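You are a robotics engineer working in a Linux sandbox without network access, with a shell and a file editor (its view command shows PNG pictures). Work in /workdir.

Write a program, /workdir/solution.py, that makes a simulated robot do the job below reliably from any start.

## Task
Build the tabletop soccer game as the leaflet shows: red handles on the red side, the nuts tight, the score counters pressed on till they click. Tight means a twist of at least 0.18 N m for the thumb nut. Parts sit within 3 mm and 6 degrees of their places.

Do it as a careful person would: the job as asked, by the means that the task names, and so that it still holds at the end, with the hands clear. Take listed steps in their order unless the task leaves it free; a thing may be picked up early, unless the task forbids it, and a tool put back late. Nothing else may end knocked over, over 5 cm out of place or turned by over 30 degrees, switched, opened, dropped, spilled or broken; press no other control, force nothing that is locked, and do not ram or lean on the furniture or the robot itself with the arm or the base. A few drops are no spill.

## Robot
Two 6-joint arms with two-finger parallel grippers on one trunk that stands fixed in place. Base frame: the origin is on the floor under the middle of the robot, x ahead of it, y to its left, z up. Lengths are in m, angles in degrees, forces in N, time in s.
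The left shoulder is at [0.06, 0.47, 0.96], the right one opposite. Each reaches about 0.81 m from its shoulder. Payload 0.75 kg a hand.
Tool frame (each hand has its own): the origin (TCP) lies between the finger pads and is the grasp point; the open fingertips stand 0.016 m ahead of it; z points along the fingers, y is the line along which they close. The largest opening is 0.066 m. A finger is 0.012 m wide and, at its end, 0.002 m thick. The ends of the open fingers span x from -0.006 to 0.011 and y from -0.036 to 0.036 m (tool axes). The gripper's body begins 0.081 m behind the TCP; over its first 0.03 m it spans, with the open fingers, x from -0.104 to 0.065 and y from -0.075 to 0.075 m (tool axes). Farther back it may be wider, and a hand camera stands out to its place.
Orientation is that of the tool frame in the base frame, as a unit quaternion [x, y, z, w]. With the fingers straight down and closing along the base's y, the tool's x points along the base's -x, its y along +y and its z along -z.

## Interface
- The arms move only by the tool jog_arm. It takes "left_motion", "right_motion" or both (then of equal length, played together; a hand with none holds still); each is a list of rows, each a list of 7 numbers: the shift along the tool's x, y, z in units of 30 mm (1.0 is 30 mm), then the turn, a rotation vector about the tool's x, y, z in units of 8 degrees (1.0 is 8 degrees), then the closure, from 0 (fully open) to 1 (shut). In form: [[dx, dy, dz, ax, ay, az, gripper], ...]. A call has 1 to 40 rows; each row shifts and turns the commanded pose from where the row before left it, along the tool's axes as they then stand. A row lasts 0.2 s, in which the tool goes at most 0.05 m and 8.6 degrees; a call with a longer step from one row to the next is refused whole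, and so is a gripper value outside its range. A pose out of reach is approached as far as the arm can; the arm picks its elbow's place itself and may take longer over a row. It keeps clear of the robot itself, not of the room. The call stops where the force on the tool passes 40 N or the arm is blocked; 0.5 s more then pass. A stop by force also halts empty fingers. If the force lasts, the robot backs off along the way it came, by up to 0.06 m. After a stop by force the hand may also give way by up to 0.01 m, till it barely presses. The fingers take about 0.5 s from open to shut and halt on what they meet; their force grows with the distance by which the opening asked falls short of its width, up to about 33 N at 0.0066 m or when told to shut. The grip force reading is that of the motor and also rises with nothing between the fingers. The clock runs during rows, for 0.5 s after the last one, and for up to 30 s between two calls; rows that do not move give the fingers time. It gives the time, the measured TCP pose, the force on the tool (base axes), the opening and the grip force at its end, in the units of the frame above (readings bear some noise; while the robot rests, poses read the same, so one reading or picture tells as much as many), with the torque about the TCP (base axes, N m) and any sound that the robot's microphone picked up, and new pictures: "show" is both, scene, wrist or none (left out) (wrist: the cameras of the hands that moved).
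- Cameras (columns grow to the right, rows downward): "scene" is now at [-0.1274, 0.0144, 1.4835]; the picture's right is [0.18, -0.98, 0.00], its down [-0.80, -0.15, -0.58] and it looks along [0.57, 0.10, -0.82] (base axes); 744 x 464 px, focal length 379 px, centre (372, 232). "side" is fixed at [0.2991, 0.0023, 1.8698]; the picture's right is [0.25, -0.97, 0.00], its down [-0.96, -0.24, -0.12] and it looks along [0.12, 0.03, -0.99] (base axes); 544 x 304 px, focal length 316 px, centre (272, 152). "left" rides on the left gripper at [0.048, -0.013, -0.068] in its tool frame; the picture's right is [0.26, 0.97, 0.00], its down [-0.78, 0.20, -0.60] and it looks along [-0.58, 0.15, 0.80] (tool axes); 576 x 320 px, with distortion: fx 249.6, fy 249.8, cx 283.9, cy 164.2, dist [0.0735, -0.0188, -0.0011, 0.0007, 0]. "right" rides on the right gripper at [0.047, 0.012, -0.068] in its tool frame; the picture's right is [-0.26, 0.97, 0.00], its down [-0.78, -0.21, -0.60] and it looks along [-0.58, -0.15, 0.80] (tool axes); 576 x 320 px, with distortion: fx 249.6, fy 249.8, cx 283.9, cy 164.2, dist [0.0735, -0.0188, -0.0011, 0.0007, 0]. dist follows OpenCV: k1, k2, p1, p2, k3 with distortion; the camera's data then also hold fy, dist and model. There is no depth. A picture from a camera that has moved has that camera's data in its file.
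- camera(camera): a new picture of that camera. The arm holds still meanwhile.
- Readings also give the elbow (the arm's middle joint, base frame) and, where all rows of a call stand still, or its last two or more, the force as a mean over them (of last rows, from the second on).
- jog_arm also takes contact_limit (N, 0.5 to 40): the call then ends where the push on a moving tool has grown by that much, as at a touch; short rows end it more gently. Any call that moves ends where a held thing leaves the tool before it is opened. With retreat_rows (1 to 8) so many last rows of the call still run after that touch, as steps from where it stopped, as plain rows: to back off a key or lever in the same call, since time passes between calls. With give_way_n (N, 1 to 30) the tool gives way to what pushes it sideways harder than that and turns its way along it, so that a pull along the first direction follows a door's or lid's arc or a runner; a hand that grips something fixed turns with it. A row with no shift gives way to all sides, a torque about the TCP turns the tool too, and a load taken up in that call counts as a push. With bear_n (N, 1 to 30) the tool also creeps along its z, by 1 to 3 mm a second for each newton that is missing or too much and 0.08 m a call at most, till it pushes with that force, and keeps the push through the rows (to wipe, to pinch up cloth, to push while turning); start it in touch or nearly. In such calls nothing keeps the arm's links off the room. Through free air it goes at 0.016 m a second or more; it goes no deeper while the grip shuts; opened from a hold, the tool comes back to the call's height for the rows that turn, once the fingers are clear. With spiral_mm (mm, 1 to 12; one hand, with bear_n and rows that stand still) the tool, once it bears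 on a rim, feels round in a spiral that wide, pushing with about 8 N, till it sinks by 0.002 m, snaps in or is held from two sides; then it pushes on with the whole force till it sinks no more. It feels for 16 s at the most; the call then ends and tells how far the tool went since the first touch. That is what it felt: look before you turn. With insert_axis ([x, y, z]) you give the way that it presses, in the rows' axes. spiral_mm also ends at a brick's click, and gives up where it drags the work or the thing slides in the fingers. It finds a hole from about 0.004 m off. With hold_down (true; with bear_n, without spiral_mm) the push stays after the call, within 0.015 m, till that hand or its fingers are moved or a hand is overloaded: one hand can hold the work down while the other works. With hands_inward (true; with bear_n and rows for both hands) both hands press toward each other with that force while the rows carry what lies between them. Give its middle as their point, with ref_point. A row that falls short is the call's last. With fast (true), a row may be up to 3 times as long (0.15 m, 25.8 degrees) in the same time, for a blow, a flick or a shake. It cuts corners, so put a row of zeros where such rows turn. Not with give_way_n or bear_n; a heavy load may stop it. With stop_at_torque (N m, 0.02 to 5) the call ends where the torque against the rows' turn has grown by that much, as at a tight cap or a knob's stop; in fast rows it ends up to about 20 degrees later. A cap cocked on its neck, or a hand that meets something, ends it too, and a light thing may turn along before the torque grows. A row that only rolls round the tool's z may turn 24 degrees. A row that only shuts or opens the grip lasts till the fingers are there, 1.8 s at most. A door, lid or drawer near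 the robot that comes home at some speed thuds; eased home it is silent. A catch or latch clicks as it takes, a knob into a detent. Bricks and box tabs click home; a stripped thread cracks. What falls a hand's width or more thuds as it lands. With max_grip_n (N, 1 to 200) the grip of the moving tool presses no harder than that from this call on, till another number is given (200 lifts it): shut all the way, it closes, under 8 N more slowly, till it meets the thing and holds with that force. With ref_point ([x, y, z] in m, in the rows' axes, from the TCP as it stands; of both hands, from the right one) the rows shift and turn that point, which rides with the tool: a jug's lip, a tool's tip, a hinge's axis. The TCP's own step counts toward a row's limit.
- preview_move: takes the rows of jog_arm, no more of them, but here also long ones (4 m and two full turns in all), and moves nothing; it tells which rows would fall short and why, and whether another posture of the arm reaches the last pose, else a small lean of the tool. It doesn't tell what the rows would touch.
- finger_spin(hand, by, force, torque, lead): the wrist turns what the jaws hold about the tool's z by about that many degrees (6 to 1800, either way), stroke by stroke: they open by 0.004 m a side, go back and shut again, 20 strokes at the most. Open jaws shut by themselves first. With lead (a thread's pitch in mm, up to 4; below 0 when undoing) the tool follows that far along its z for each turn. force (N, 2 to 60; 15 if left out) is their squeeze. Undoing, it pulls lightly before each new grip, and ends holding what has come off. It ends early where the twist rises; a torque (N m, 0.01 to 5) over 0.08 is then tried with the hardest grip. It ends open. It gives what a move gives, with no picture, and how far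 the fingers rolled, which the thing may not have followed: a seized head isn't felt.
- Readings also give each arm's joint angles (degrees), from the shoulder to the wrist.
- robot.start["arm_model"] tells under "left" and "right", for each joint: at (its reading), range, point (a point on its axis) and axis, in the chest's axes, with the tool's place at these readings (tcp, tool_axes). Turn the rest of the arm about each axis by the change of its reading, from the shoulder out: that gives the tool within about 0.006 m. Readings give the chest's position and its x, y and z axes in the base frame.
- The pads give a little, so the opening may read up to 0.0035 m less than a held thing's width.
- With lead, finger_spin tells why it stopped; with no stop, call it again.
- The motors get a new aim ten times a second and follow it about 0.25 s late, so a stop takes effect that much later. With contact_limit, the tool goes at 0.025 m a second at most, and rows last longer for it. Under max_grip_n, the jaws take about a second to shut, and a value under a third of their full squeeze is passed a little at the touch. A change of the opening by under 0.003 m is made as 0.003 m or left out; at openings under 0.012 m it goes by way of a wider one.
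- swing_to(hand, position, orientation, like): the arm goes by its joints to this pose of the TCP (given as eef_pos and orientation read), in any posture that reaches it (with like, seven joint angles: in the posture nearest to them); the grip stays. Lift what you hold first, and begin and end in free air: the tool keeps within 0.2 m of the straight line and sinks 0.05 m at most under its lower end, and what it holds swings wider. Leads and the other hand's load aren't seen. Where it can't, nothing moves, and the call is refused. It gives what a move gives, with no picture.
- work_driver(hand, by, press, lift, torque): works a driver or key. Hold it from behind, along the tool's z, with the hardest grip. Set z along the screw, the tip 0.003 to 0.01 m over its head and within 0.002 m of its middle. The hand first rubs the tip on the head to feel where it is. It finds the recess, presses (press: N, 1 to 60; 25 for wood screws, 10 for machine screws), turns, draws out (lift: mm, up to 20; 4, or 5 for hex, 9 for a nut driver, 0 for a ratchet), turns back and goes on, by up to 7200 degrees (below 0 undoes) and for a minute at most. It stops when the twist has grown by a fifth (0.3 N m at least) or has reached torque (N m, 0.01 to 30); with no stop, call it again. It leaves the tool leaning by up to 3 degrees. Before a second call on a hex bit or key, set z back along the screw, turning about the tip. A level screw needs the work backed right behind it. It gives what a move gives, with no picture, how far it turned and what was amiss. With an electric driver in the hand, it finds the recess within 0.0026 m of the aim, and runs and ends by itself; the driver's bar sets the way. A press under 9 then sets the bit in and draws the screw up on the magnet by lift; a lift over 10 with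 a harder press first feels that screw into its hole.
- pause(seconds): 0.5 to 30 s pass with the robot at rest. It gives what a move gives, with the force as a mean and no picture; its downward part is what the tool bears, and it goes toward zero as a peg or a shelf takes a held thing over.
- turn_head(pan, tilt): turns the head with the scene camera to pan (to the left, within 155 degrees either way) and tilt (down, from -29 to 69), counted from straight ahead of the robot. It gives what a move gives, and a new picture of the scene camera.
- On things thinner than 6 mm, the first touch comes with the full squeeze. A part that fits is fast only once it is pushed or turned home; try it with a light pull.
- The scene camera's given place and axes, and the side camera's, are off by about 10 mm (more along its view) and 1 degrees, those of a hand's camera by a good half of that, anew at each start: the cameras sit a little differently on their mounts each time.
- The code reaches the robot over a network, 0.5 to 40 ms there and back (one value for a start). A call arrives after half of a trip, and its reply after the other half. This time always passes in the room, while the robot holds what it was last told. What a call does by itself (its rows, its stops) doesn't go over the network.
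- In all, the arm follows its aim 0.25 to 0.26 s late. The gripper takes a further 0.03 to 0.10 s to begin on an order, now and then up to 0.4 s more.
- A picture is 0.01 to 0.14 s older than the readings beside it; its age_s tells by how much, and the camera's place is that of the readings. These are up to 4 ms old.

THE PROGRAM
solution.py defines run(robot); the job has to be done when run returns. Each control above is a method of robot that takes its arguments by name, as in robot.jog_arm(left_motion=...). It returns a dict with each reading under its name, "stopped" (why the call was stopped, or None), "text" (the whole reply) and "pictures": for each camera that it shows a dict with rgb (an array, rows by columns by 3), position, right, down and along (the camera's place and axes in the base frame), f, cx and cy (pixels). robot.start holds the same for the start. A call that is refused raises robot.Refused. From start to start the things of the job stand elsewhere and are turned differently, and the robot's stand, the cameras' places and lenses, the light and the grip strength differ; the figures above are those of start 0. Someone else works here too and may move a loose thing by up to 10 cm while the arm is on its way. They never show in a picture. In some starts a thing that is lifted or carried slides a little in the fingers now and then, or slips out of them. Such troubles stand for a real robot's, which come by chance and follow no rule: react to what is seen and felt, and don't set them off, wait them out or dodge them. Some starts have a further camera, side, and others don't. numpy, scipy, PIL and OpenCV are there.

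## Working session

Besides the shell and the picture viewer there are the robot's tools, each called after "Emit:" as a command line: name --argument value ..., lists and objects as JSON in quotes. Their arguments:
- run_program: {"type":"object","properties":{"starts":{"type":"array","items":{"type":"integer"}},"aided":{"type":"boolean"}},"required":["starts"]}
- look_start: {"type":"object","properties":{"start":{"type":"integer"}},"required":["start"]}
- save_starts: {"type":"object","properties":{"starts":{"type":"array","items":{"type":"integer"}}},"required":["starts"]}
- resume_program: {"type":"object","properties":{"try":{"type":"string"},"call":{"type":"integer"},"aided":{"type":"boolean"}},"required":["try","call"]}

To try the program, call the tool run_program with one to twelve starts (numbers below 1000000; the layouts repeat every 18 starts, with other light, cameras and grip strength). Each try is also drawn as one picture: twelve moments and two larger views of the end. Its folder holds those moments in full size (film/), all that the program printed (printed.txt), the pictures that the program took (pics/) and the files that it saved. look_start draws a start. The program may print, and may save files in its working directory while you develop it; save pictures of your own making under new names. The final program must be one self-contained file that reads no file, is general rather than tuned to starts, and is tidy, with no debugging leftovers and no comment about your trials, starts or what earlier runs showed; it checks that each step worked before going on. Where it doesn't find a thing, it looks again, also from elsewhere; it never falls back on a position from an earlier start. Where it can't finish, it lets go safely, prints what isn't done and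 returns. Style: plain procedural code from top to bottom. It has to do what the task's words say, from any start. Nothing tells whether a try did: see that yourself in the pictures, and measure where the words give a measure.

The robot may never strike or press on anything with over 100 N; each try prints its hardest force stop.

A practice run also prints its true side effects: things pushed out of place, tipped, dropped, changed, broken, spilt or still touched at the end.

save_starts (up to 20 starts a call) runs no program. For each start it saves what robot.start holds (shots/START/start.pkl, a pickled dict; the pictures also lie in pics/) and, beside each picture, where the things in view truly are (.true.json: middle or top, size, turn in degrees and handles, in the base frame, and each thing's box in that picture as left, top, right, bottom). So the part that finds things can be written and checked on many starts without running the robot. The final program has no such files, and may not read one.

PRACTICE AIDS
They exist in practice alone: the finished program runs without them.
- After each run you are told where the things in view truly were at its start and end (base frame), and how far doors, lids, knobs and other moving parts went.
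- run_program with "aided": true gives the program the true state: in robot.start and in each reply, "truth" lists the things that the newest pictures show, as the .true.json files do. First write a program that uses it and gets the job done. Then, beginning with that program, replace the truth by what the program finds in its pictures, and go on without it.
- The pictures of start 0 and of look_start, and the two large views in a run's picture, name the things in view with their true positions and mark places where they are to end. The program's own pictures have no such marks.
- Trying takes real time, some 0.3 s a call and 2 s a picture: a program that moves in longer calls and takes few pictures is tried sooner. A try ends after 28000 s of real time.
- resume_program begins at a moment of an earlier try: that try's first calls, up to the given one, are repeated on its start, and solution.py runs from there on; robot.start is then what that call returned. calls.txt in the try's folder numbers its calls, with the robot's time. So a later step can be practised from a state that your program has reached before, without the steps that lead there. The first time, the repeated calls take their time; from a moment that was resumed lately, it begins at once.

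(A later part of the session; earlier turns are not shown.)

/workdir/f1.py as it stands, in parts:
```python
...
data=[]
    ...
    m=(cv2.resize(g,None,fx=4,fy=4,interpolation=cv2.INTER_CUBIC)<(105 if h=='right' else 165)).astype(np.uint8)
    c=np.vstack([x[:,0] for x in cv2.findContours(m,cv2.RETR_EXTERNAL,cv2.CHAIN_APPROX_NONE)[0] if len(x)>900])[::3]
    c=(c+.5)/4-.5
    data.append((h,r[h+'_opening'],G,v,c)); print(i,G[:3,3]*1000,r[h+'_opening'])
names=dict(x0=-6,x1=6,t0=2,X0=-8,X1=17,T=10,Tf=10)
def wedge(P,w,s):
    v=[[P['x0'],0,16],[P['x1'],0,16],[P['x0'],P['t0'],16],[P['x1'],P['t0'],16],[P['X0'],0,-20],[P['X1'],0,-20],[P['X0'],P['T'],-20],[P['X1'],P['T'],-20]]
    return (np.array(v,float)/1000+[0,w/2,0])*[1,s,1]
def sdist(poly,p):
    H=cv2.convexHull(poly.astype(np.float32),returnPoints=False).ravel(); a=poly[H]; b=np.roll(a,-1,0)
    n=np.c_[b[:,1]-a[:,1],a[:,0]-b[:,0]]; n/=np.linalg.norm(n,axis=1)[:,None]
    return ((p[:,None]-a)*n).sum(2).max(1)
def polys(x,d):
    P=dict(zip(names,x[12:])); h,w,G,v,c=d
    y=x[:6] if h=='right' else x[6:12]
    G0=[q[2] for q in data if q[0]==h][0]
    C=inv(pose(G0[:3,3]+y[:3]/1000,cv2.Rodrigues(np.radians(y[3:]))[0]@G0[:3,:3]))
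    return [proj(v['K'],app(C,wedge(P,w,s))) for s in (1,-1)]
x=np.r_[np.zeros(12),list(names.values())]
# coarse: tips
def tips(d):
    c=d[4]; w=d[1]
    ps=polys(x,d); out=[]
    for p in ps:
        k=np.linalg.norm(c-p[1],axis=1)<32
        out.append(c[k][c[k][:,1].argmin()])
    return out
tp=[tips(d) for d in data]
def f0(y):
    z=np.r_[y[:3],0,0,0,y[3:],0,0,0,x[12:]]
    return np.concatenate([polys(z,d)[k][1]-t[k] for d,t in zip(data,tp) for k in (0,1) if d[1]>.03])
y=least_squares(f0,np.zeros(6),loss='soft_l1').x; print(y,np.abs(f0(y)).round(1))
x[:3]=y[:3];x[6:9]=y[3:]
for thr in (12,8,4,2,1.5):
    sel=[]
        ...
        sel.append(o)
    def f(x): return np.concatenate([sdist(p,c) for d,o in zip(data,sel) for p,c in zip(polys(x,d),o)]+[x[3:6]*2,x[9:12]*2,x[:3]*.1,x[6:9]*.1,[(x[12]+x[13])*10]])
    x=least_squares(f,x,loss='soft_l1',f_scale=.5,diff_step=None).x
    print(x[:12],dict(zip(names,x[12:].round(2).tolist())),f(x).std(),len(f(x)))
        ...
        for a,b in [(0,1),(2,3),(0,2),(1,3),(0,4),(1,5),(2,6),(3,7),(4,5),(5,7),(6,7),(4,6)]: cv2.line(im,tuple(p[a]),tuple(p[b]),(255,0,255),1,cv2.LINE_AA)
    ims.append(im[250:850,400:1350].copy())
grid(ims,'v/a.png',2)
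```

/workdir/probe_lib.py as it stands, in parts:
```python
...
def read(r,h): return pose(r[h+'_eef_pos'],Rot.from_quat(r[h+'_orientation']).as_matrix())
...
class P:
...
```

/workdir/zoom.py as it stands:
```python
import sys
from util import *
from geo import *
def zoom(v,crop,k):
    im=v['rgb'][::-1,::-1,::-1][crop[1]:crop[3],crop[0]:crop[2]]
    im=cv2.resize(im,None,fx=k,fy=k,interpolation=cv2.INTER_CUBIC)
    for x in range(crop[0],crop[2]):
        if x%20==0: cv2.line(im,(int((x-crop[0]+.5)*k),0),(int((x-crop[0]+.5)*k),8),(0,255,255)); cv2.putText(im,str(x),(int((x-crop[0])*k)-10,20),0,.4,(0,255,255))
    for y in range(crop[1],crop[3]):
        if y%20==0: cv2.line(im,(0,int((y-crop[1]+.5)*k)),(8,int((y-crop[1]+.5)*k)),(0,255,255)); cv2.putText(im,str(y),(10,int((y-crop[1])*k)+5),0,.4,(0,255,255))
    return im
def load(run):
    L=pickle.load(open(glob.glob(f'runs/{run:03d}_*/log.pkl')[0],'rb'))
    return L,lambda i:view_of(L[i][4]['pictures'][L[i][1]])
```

View /workdir/v/a.png

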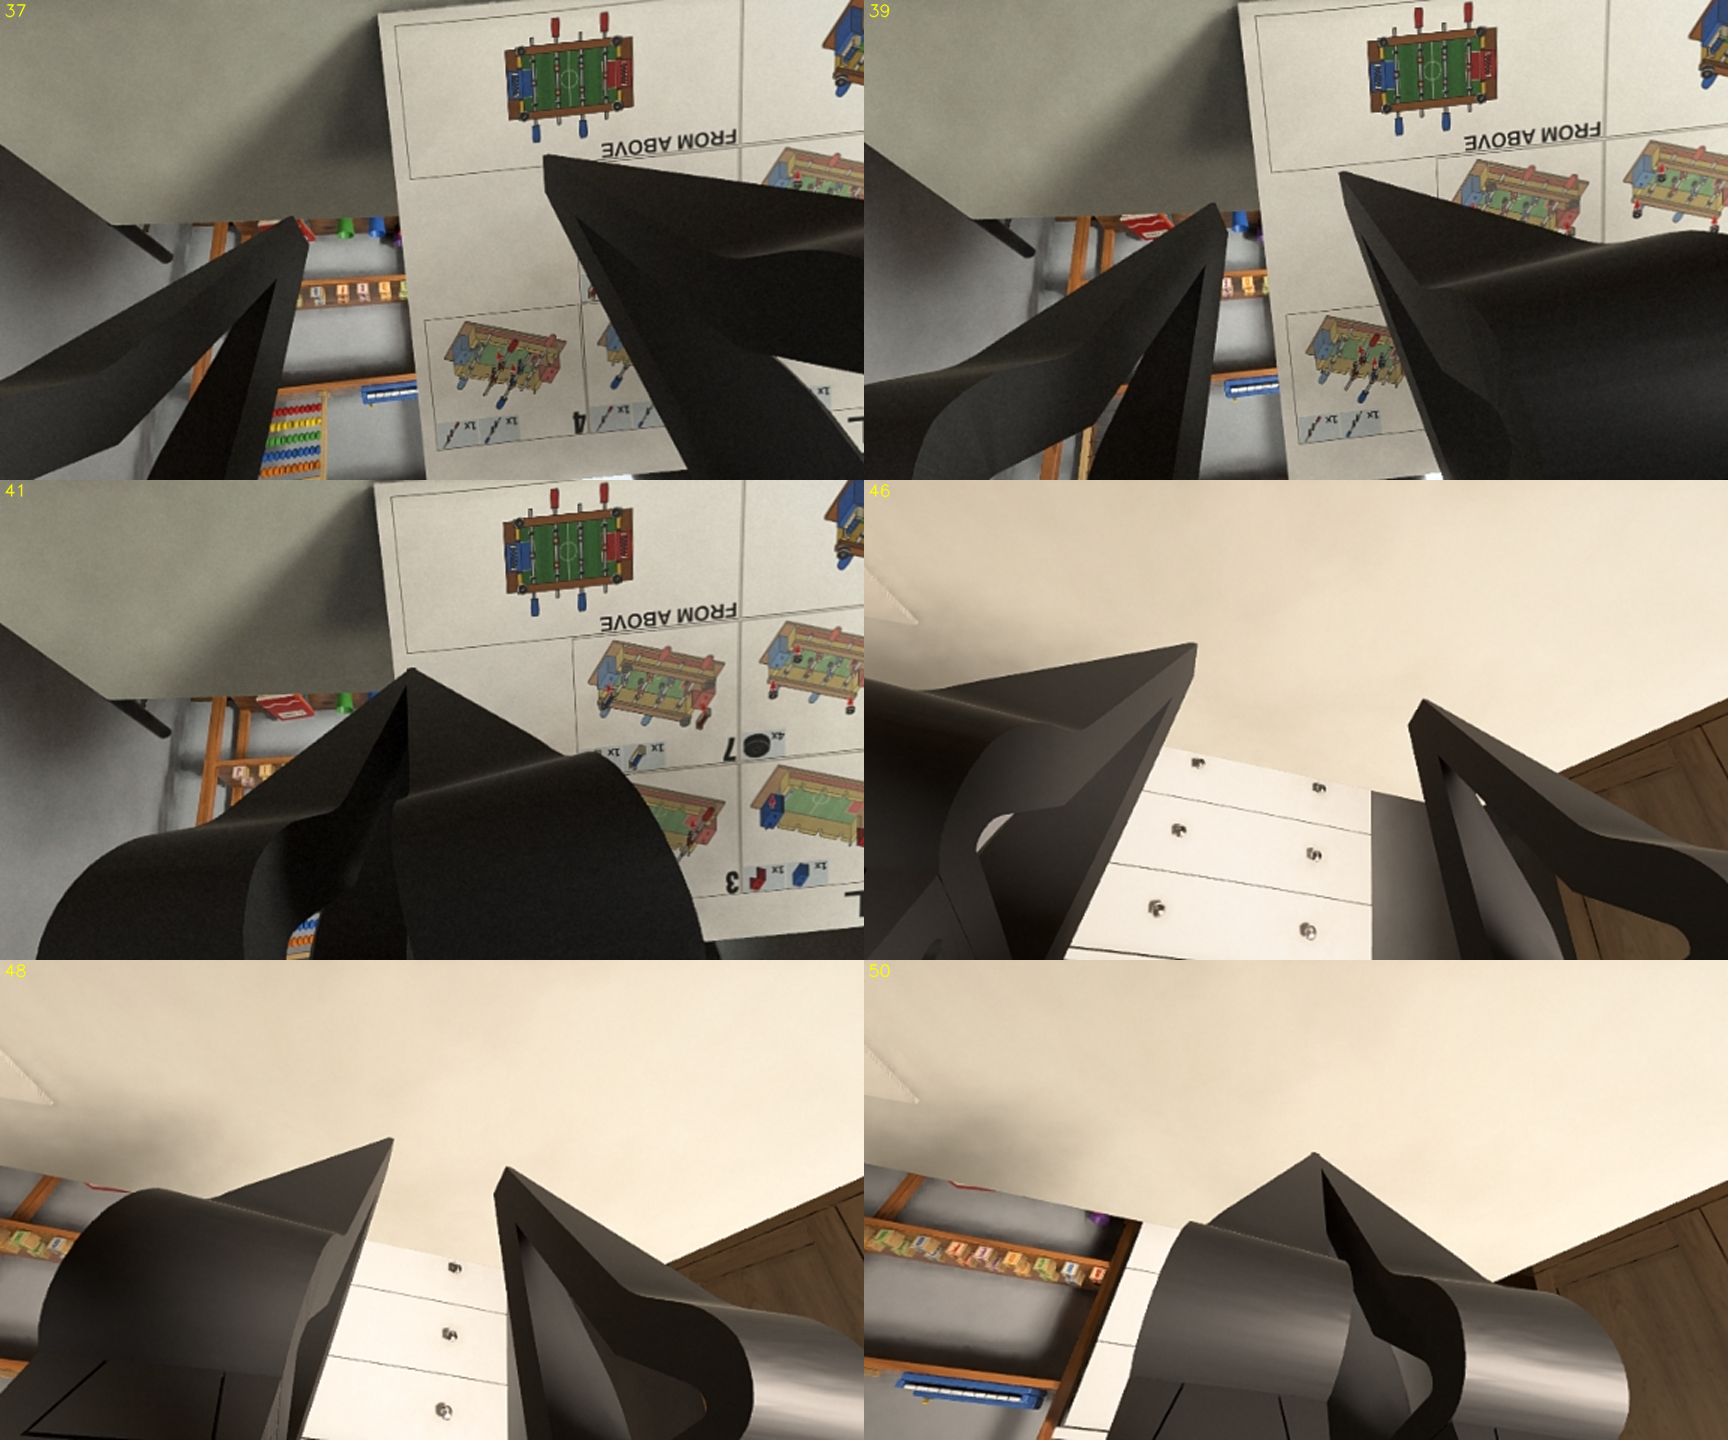

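```bash
cd /workdir; python3 - <<'E'
s=open('f1.py').read()
a=s.index('def tips(d)'); b=s.index('def f0(y)')
s=s[:a]+"tp={0:[(364.7,103.3),(194.7,144)],2:[(318.7,114.7),(233,135)],5:[(373.3,146),(221.3,108.7)],7:[(338.7,138),(261.3,118.7)]}\n"+s[b:]
s=s.replace("[polys(z,d)[k][1]-t[k] for d,t in zip(data,tp) for k in (0,1) if d[1]>.03]","[polys(z,data[j])[k][1]-t[k] for j,t in tp.items() for k in (0,1)]")
s=s.replace("; print(i,G[:3,3]*1000,r[h+'_opening'])","")
open('f1.py','w').write(s)
E
rm v/a.png; python3 f1.py
```

```text
[ -0.16   2.3    0.19   9.17  -8.05 -12.08] [0.1 0.  0.3 0.4 0.1 0.3 0.5 0.  0.4 0.4 0.5 0.7 0.5 0.8 0.5 0.4]
[-0.  0.  0.  0.  0.  0.  0. -0. -0.  0.  0.  0.] {'x0': -6.0, 'x1': 6.0, 't0': 2.0, 'X0': -8.0, 'X1': 17.0, 'T': 10.0, 'Tf': 10.0} 4.165193551398277e-09 13
[-0.  0.  0.  0.  0.  0.  0. -0. -0.  0.  0.  0.] {'x0': -6.0, 'x1': 6.0, 't0': 2.0, 'X0': -8.0, 'X1': 17.0, 'T': 10.0, 'Tf': 10.0} 4.165193551398277e-09 13
[-0.  0.  0.  0.  0.  0.  0. -0. -0.  0.  0.  0.] {'x0': -6.0, 'x1': 6.0, 't0': 2.0, 'X0': -8.0, 'X1': 17.0, 'T': 10.0, 'Tf': 10.0} 4.165193551398277e-09 13
[-0.  0.  0.  0.  0.  0.  0. -0. -0.  0.  0.  0.] {'x0': -6.0, 'x1': 6.0, 't0': 2.0, 'X0': -8.0, 'X1': 17.0, 'T': 10.0, 'Tf': 10.0} 4.165193551398277e-09 13
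[-0.  0.  0.  0.  0.  0.  0. -0. -0.  0.  0.  0.] {'x0': -6.0, 'x1': 6.0, 't0': 2.0, 'X0': -8.0, 'X1': 17.0, 'T': 10.0, 'Tf': 10.0} 4.165193551398277e-09 13
```

View /workdir/v/a.png

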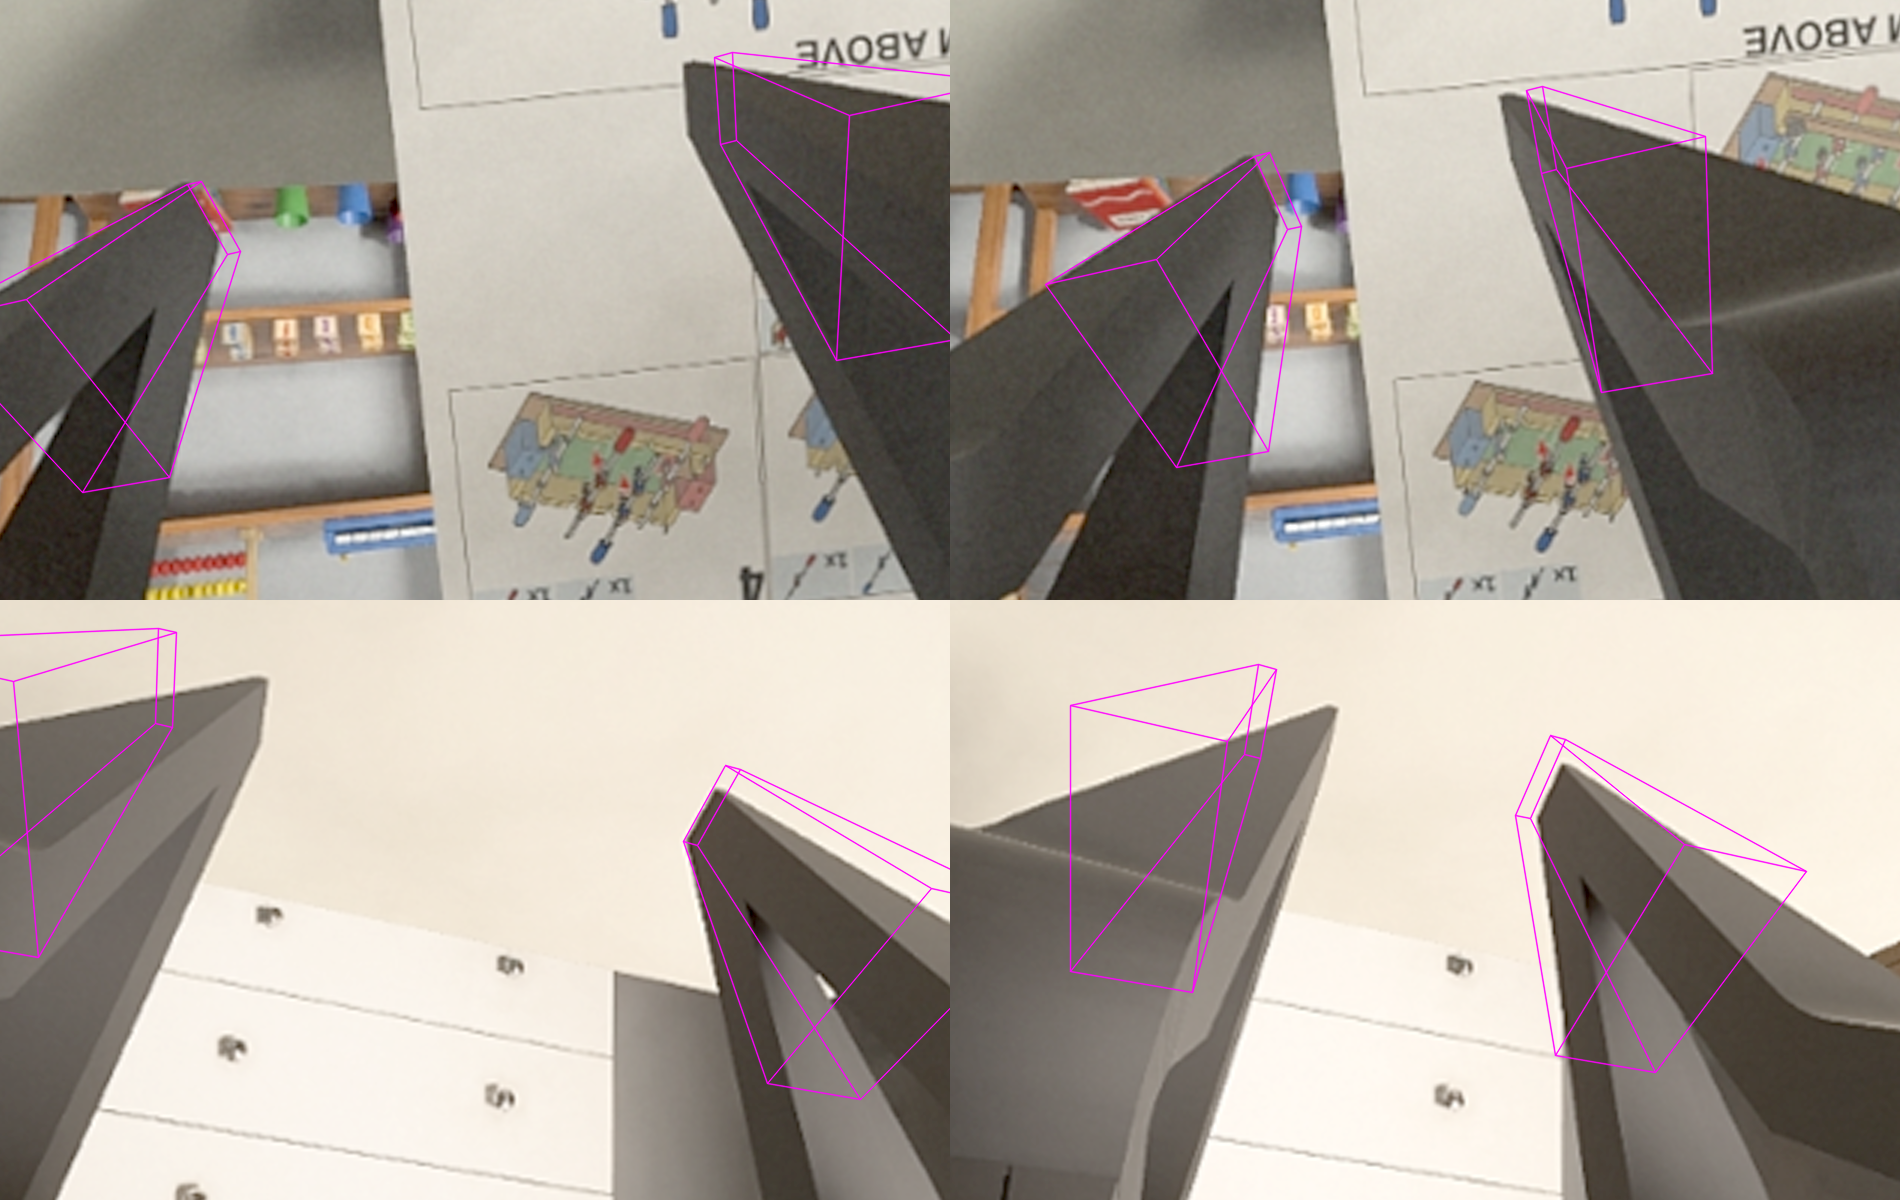

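```bash
cd /workdir; python3 - <<'E'
s=open('f1.py').read()
s=s.replace("    return ((p[:,None]-a)*n).sum(2).max(1)","    n*=-np.sign(((poly.mean(0)-a)*n).sum(1))[:,None]\n    return ((p[:,None]-a)*n).sum(2).max(1)")
s=s.replace("returnPoints=False).ravel()","returnPoints=False).ravel()")
s=s.replace("c=(c+.5)/4-.5","c=(c+.5)/4-.5; print(i,len(c),end=' ')")
s=s.replace("cv2.RETR_EXTERNAL","cv2.RETR_LIST")
s=s.replace("ims.append(im[250:850,400:1350].copy())","ims.append(im[250:750,450:1250].copy())")
open('f1.py','w').write(s)
E
rm v/a.png; python3 f1.py
```

```text
37 8089 38 7221 39 7242 40 7006 41 7160 46 4769 47 4809 48 4787 49 5129 50 4895 [ -0.16   2.3    0.19   9.17  -8.05 -12.08] [0.1 0.  0.3 0.4 0.1 0.3 0.5 0.  0.4 0.4 0.5 0.7 0.5 0.8 0.5 0.4]
[  2.46  -2.16  -3.4   -1.95  -1.4   -1.91   8.47  -2.64 -14.89   2.6    0.28   1.  ] {'x0': -4.93, 'x1': 4.93, 't0': -0.44, 'X0': -9.96, 'X1': 14.48, 'T': 11.7, 'Tf': 10.0} 2.229363128355104 1819
[  1.45  -2.26  -3.38  -1.8   -0.84  -2.18   8.81  -0.28 -14.42   3.57   0.03   1.71] {'x0': -4.93, 'x1': 4.93, 't0': -0.61, 'X0': -9.6, 'X1': 14.46, 'T': 11.31, 'Tf': 10.0} 1.4855720379806816 1762
[ 10.2   -3.54   1.19  -3.    -6.41  -2.08  18.19  -1.75 -10.99   2.92  -5.23   1.56] {'x0': -5.33, 'x1': 5.33, 't0': 0.08, 'X0': -5.89, 'X1': 17.9, 'T': 12.6, 'Tf': 10.0} 1.3784446286227507 2885
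[  8.77  -3.73   1.36  -3.42  -5.56  -1.83  16.51  -2.91 -11.6    2.45  -4.19   1.16] {'x0': -5.23, 'x1': 5.23, 't0': 0.77, 'X0': -6.66, 'X1': 17.14, 'T': 13.02, 'Tf': 10.0} 0.8558442853121699 2559
[  7.23  -3.73   0.8   -3.56  -4.55  -1.66  14.35  -4.   -12.55   2.    -2.9    0.8 ] {'x0': -5.2, 'x1': 5.2, 't0': 0.99, 'X0': -7.52, 'X1': 16.17, 'T': 13.41, 'Tf': 10.0} 0.6590148828059553 2383
```

View /workdir/v/a.png

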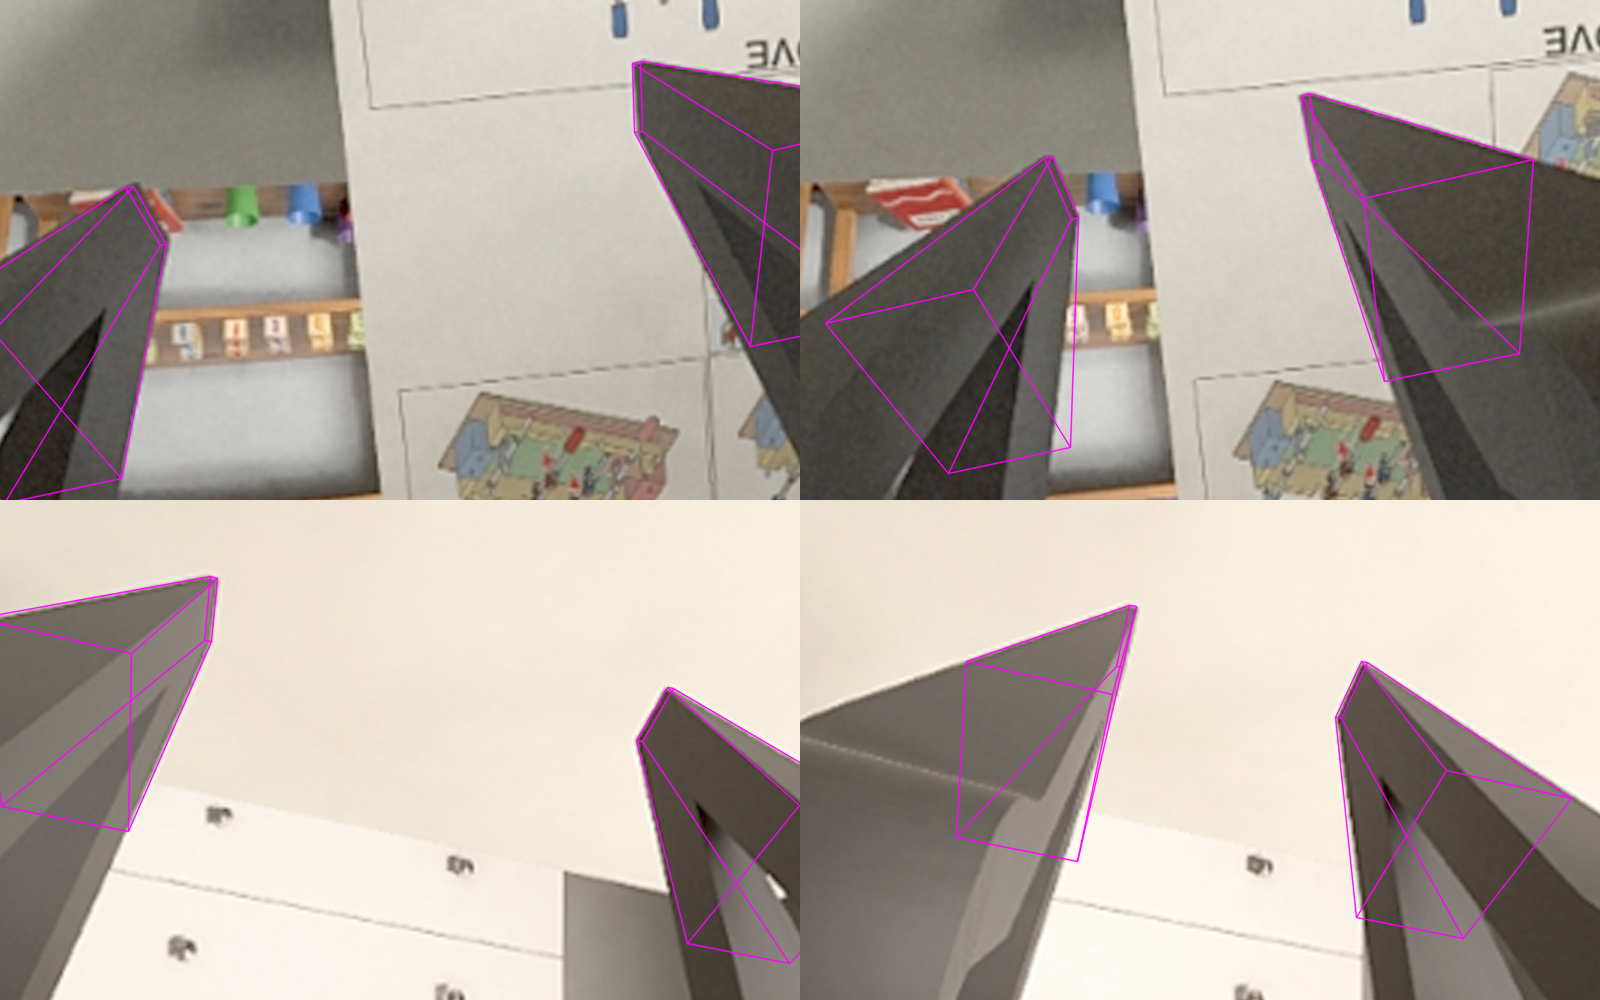

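```bash
cd /workdir; python3 - <<'E'
s=open('f1.py').read()
s=s.replace("T=10,Tf=10)","T=10,Yi=1,y0=0)")
s=s.replace("[P['x0'],0,16],[P['x1'],0,16]","[P['x0'],P['y0'],16],[P['x1'],P['y0'],16]").replace("[P['X0'],0,-20],[P['X1'],0,-20]","[P['X0'],P['Yi'],-20],[P['X1'],P['Yi'],-20]")
s=s.replace("x[3:6]*2,x[9:12]*2,","x[3:6]*8,x[9:12]*8,")
s=s.replace("least_squares(f,x,loss='soft_l1',f_scale=.5,diff_step=None)","least_squares(lambda x:np.r_[np.arcsinh(f(x)[:-13]*2)/2,f(x)[-13:]],x)")
s=s.replace("(12,8,4,2,1.5)","(12,8,4,2,1.5,1,1)")
open('f1.py','w').write(s)
E
python3 f1.py | tail -3
```

```text
[  0.46   3.13  -2.55   0.01  -0.12  -0.16   9.13  -8.3  -14.86   0.15   0.14  -0.24] {'x0': -4.99, 'x1': 4.99, 't0': 1.51, 'X0': -17.09, 'X1': 12.6, 'T': 17.04, 'Yi': 3.34, 'y0': 0.01} 0.33174717455653957 2767
[  0.48   3.17  -2.5    0.03  -0.14  -0.16   9.11  -8.46 -14.89   0.09   0.15  -0.28] {'x0': -5.0, 'x1': 5.0, 't0': 1.54, 'X0': -17.28, 'X1': 12.54, 'T': 17.18, 'Yi': 3.42, 'y0': 0.02} 0.22822023495261773 2654
[  0.47   3.21  -2.42   0.05  -0.15  -0.15   9.08  -8.53 -14.84   0.05   0.16  -0.29] {'x0': -5.01, 'x1': 5.01, 't0': 1.53, 'X0': -17.37, 'X1': 12.48, 'T': 17.31, 'Yi': 3.45, 'y0': 0.01} 0.21211456076126622 2640
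```

```bash
cd /workdir; ls -la; cat probe_lib.py
```

```text
total 92
drwxr-xr-x  7 agent agent 4096 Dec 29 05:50 .
drwxr-xr-x 22 root  root  4096 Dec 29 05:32 ..
-rw-r--r--  1 agent agent 1998 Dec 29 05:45 b1.py
-rw-r--r--  1 agent agent 2100 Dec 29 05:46 b2.py
-rw-r--r--  1 agent agent 2061 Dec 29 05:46 box4.pkl
-rw-r--r--  1 agent agent  440 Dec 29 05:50 dyn.py
-rw-r--r--  1 agent agent 2949 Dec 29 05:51 f1.py
-rw-r--r--  1 agent agent 5612 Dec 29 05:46 geo.py
-rw-r--r--  1 agent agent 1570 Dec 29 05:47 main.py
drwxr-xr-x  2 agent agent 4096 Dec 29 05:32 pics
-rw-r--r--  1 agent agent 3767 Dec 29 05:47 probe_lib.py
drwxr-xr-x  7 agent agent 4096 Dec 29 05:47 runs
-rw-r--r--  1 agent agent 2406 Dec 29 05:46 shapefit.py
drwxr-xr-x 20 agent agent 4096 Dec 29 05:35 shots
-rw-r--r--  1 agent agent 5337 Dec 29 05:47 solution.py
drwxr-xr-x  3 agent agent 4096 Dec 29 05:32 start0
-rw-r--r--  1 agent agent  742 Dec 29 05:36 truth.py
-rw-r--r--  1 agent agent  842 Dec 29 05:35 util.py
drwxr-xr-x  2 agent agent 4096 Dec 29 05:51 v
-rw-r--r--  1 agent agent  764 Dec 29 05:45 zoom.py
import numpy as np, pickle, time, cv2
from scipy.spatial.transform import Rotation as Rot
np.set_printoptions(precision=2,suppress=True,linewidth=200)
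def pose(p=(0,0,0),R=None):
    T=np.eye(4); T[:3,3]=p
    if R is not None: T[:3,:3]=R
    return T
def rot(axis,deg):
    if isinstance(axis,str): axis=np.eye(3)['xyz'.index(axis)]
    return cv2.Rodrigues(np.asarray(axis,float)/np.linalg.norm(axis)*np.radians(deg))[0]
def inv(T): return pose(-T[:3,:3].T@T[:3,3],T[:3,:3].T)
def rvec(R): return np.degrees(Rot.from_matrix(R[:3,:3]).as_rotvec())
def tool(yaw=0,tilt=0,toward=0):
    return rot('z',toward)@rot('y',-tilt)@rot('z',yaw-toward)@np.diag([-1.,1,-1])
def read(r,h): return pose(r[h+'_eef_pos'],Rot.from_quat(r[h+'_orientation']).as_matrix())
SH={'left':np.array([.06,.47,.96]),'right':np.array([.06,-.47,.96])}
def ik(h,T):
    w=T[:3,3]-0.2*T[:3,2]-SH[h]
    az=np.degrees(np.arctan2(w[1],w[0])); d=np.linalg.norm(w)
    a,b=np.hypot(.06,.3),.3
    if d>a+b-1e-4: return None
    el=np.degrees(np.arccos(w[2]/d))
    u=el-np.degrees(np.arccos((a*a+d*d-b*b)/(2*a*d)))
    f=el+np.degrees(np.arccos((b*b+d*d-a*a)/(2*b*d)))
    M=(rot('z',az)@rot('y',f)).T@T[:3,:3]
    return np.array([az,u-11.31,f-u+11.31,np.degrees(np.arctan2(M[1,2],M[0,2])),np.degrees(np.arccos(M[2,2])),np.degrees(np.arctan2(M[2,1],-M[2,0]))])
def fk(h,q):
    R1=rot('z',q[0])@rot('y',q[1]); R2=R1@rot('y',q[2]); R=R2@rot('z',q[3])@rot('y',q[4])@rot('z',q[5])
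    return pose(SH[h]+R1@[.06,0,.3]+R2@[0,0,.3]+R@[0,0,.2],R)
def okq(q): return q is not None and q[1]<68 and 22<q[2]<170 and abs(q[3])<130 and 15<q[4]<120 and abs(q[5])<170
def rows_of(Ts,g):
    out=[]
    for A,B in zip(Ts,Ts[1:]):
        D=inv(A)@B; out.append(list(D[:3,3]/.03)+list(rvec(D)/8)+[g])
    return out
class P:
    def __init__(s,robot):
        s.robot=robot; s.r=robot.start; s.cmd={h:read(s.r,h) for h in SH}; s.log=[]; s.g={h:0 for h in SH}
    def rep(s,tag,h,quiet=False):
        r=s.r; T=s.cmd[h]; M=read(r,h)
        a,b=ik(h,M),ik(h,T)
        if not quiet: print(len(s.log),tag,h[0],'err',(M[:3,3]-T[:3,3])*1000,'dq',a-b if a is not None and b is not None else None,r['stopped'],r['clock'],r[h+'_ft_force'],r[h+'_wrist_torque'],r[h+'_opening'])
        s.log.append((tag,h,T,None,r))
    def jog(s,h,Ts,g=None,show='wrist',hold=0,quiet=False,**k):
        if g is not None: s.g[h]=g
        g=s.g[h]
        rows=rows_of(Ts,g)+[[0]*6+[g]]*hold
        kw={h+'_motion':rows}
        if show: kw['show']=show
        s.r=s.robot.jog_arm(**kw,**k); s.cmd[h]=Ts[-1]
        s.rep('go',h,quiet)
        if s.r['stopped'] or 'short' in s.r['text']: print([l for l in s.r['text'].split('\n') if not l.startswith(('left_','right_','chest','head'))])
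    def go(s,h,p,R,**k):
        q0,q1=ik(h,s.cmd[h]),ik(h,pose(p,R))
        if not okq(q1): print('unreachable',p,q1); return
        n=1
        while True:
            Ts=[fk(h,q0+(q1-q0)*i/n) for i in range(n+1)]
            a=np.array(rows_of(Ts,0))
            if np.linalg.norm(a[:,:3],axis=1).max()<1.2 and np.linalg.norm(a[:,3:6],axis=1).max()<1 and np.abs(q1-q0).max()/n<12: break
            n+=1
        s.jog(h,Ts,**k)
    def line(s,h,d,n=1,**k):
        s.jog(h,[pose(np.array(d)*i/n)@s.cmd[h] for i in range(n+1)],**k)
    def swing(s,h,p,R):
        s.r=s.robot.swing_to(hand=h,position=list(p),orientation=list(Rot.from_matrix(R).as_quat())); s.cmd[h]=pose(p,R); s.rep('swing',h)
    def viewpose(s,h,target,dist,R,ray=(-.15,0,.99)):
        d=np.array(ray); d=d/np.linalg.norm(d)
        c=np.array([.047,.012 if h=='right' else -.012,-.068])
        return pose(np.array(target)-R@(c+d*dist),R)
    def save(s):
        pickle.dump(s.log,open('log.pkl','wb'))
def thing(r,name): return [t for t in r['truth'] if t['name']==name]
```

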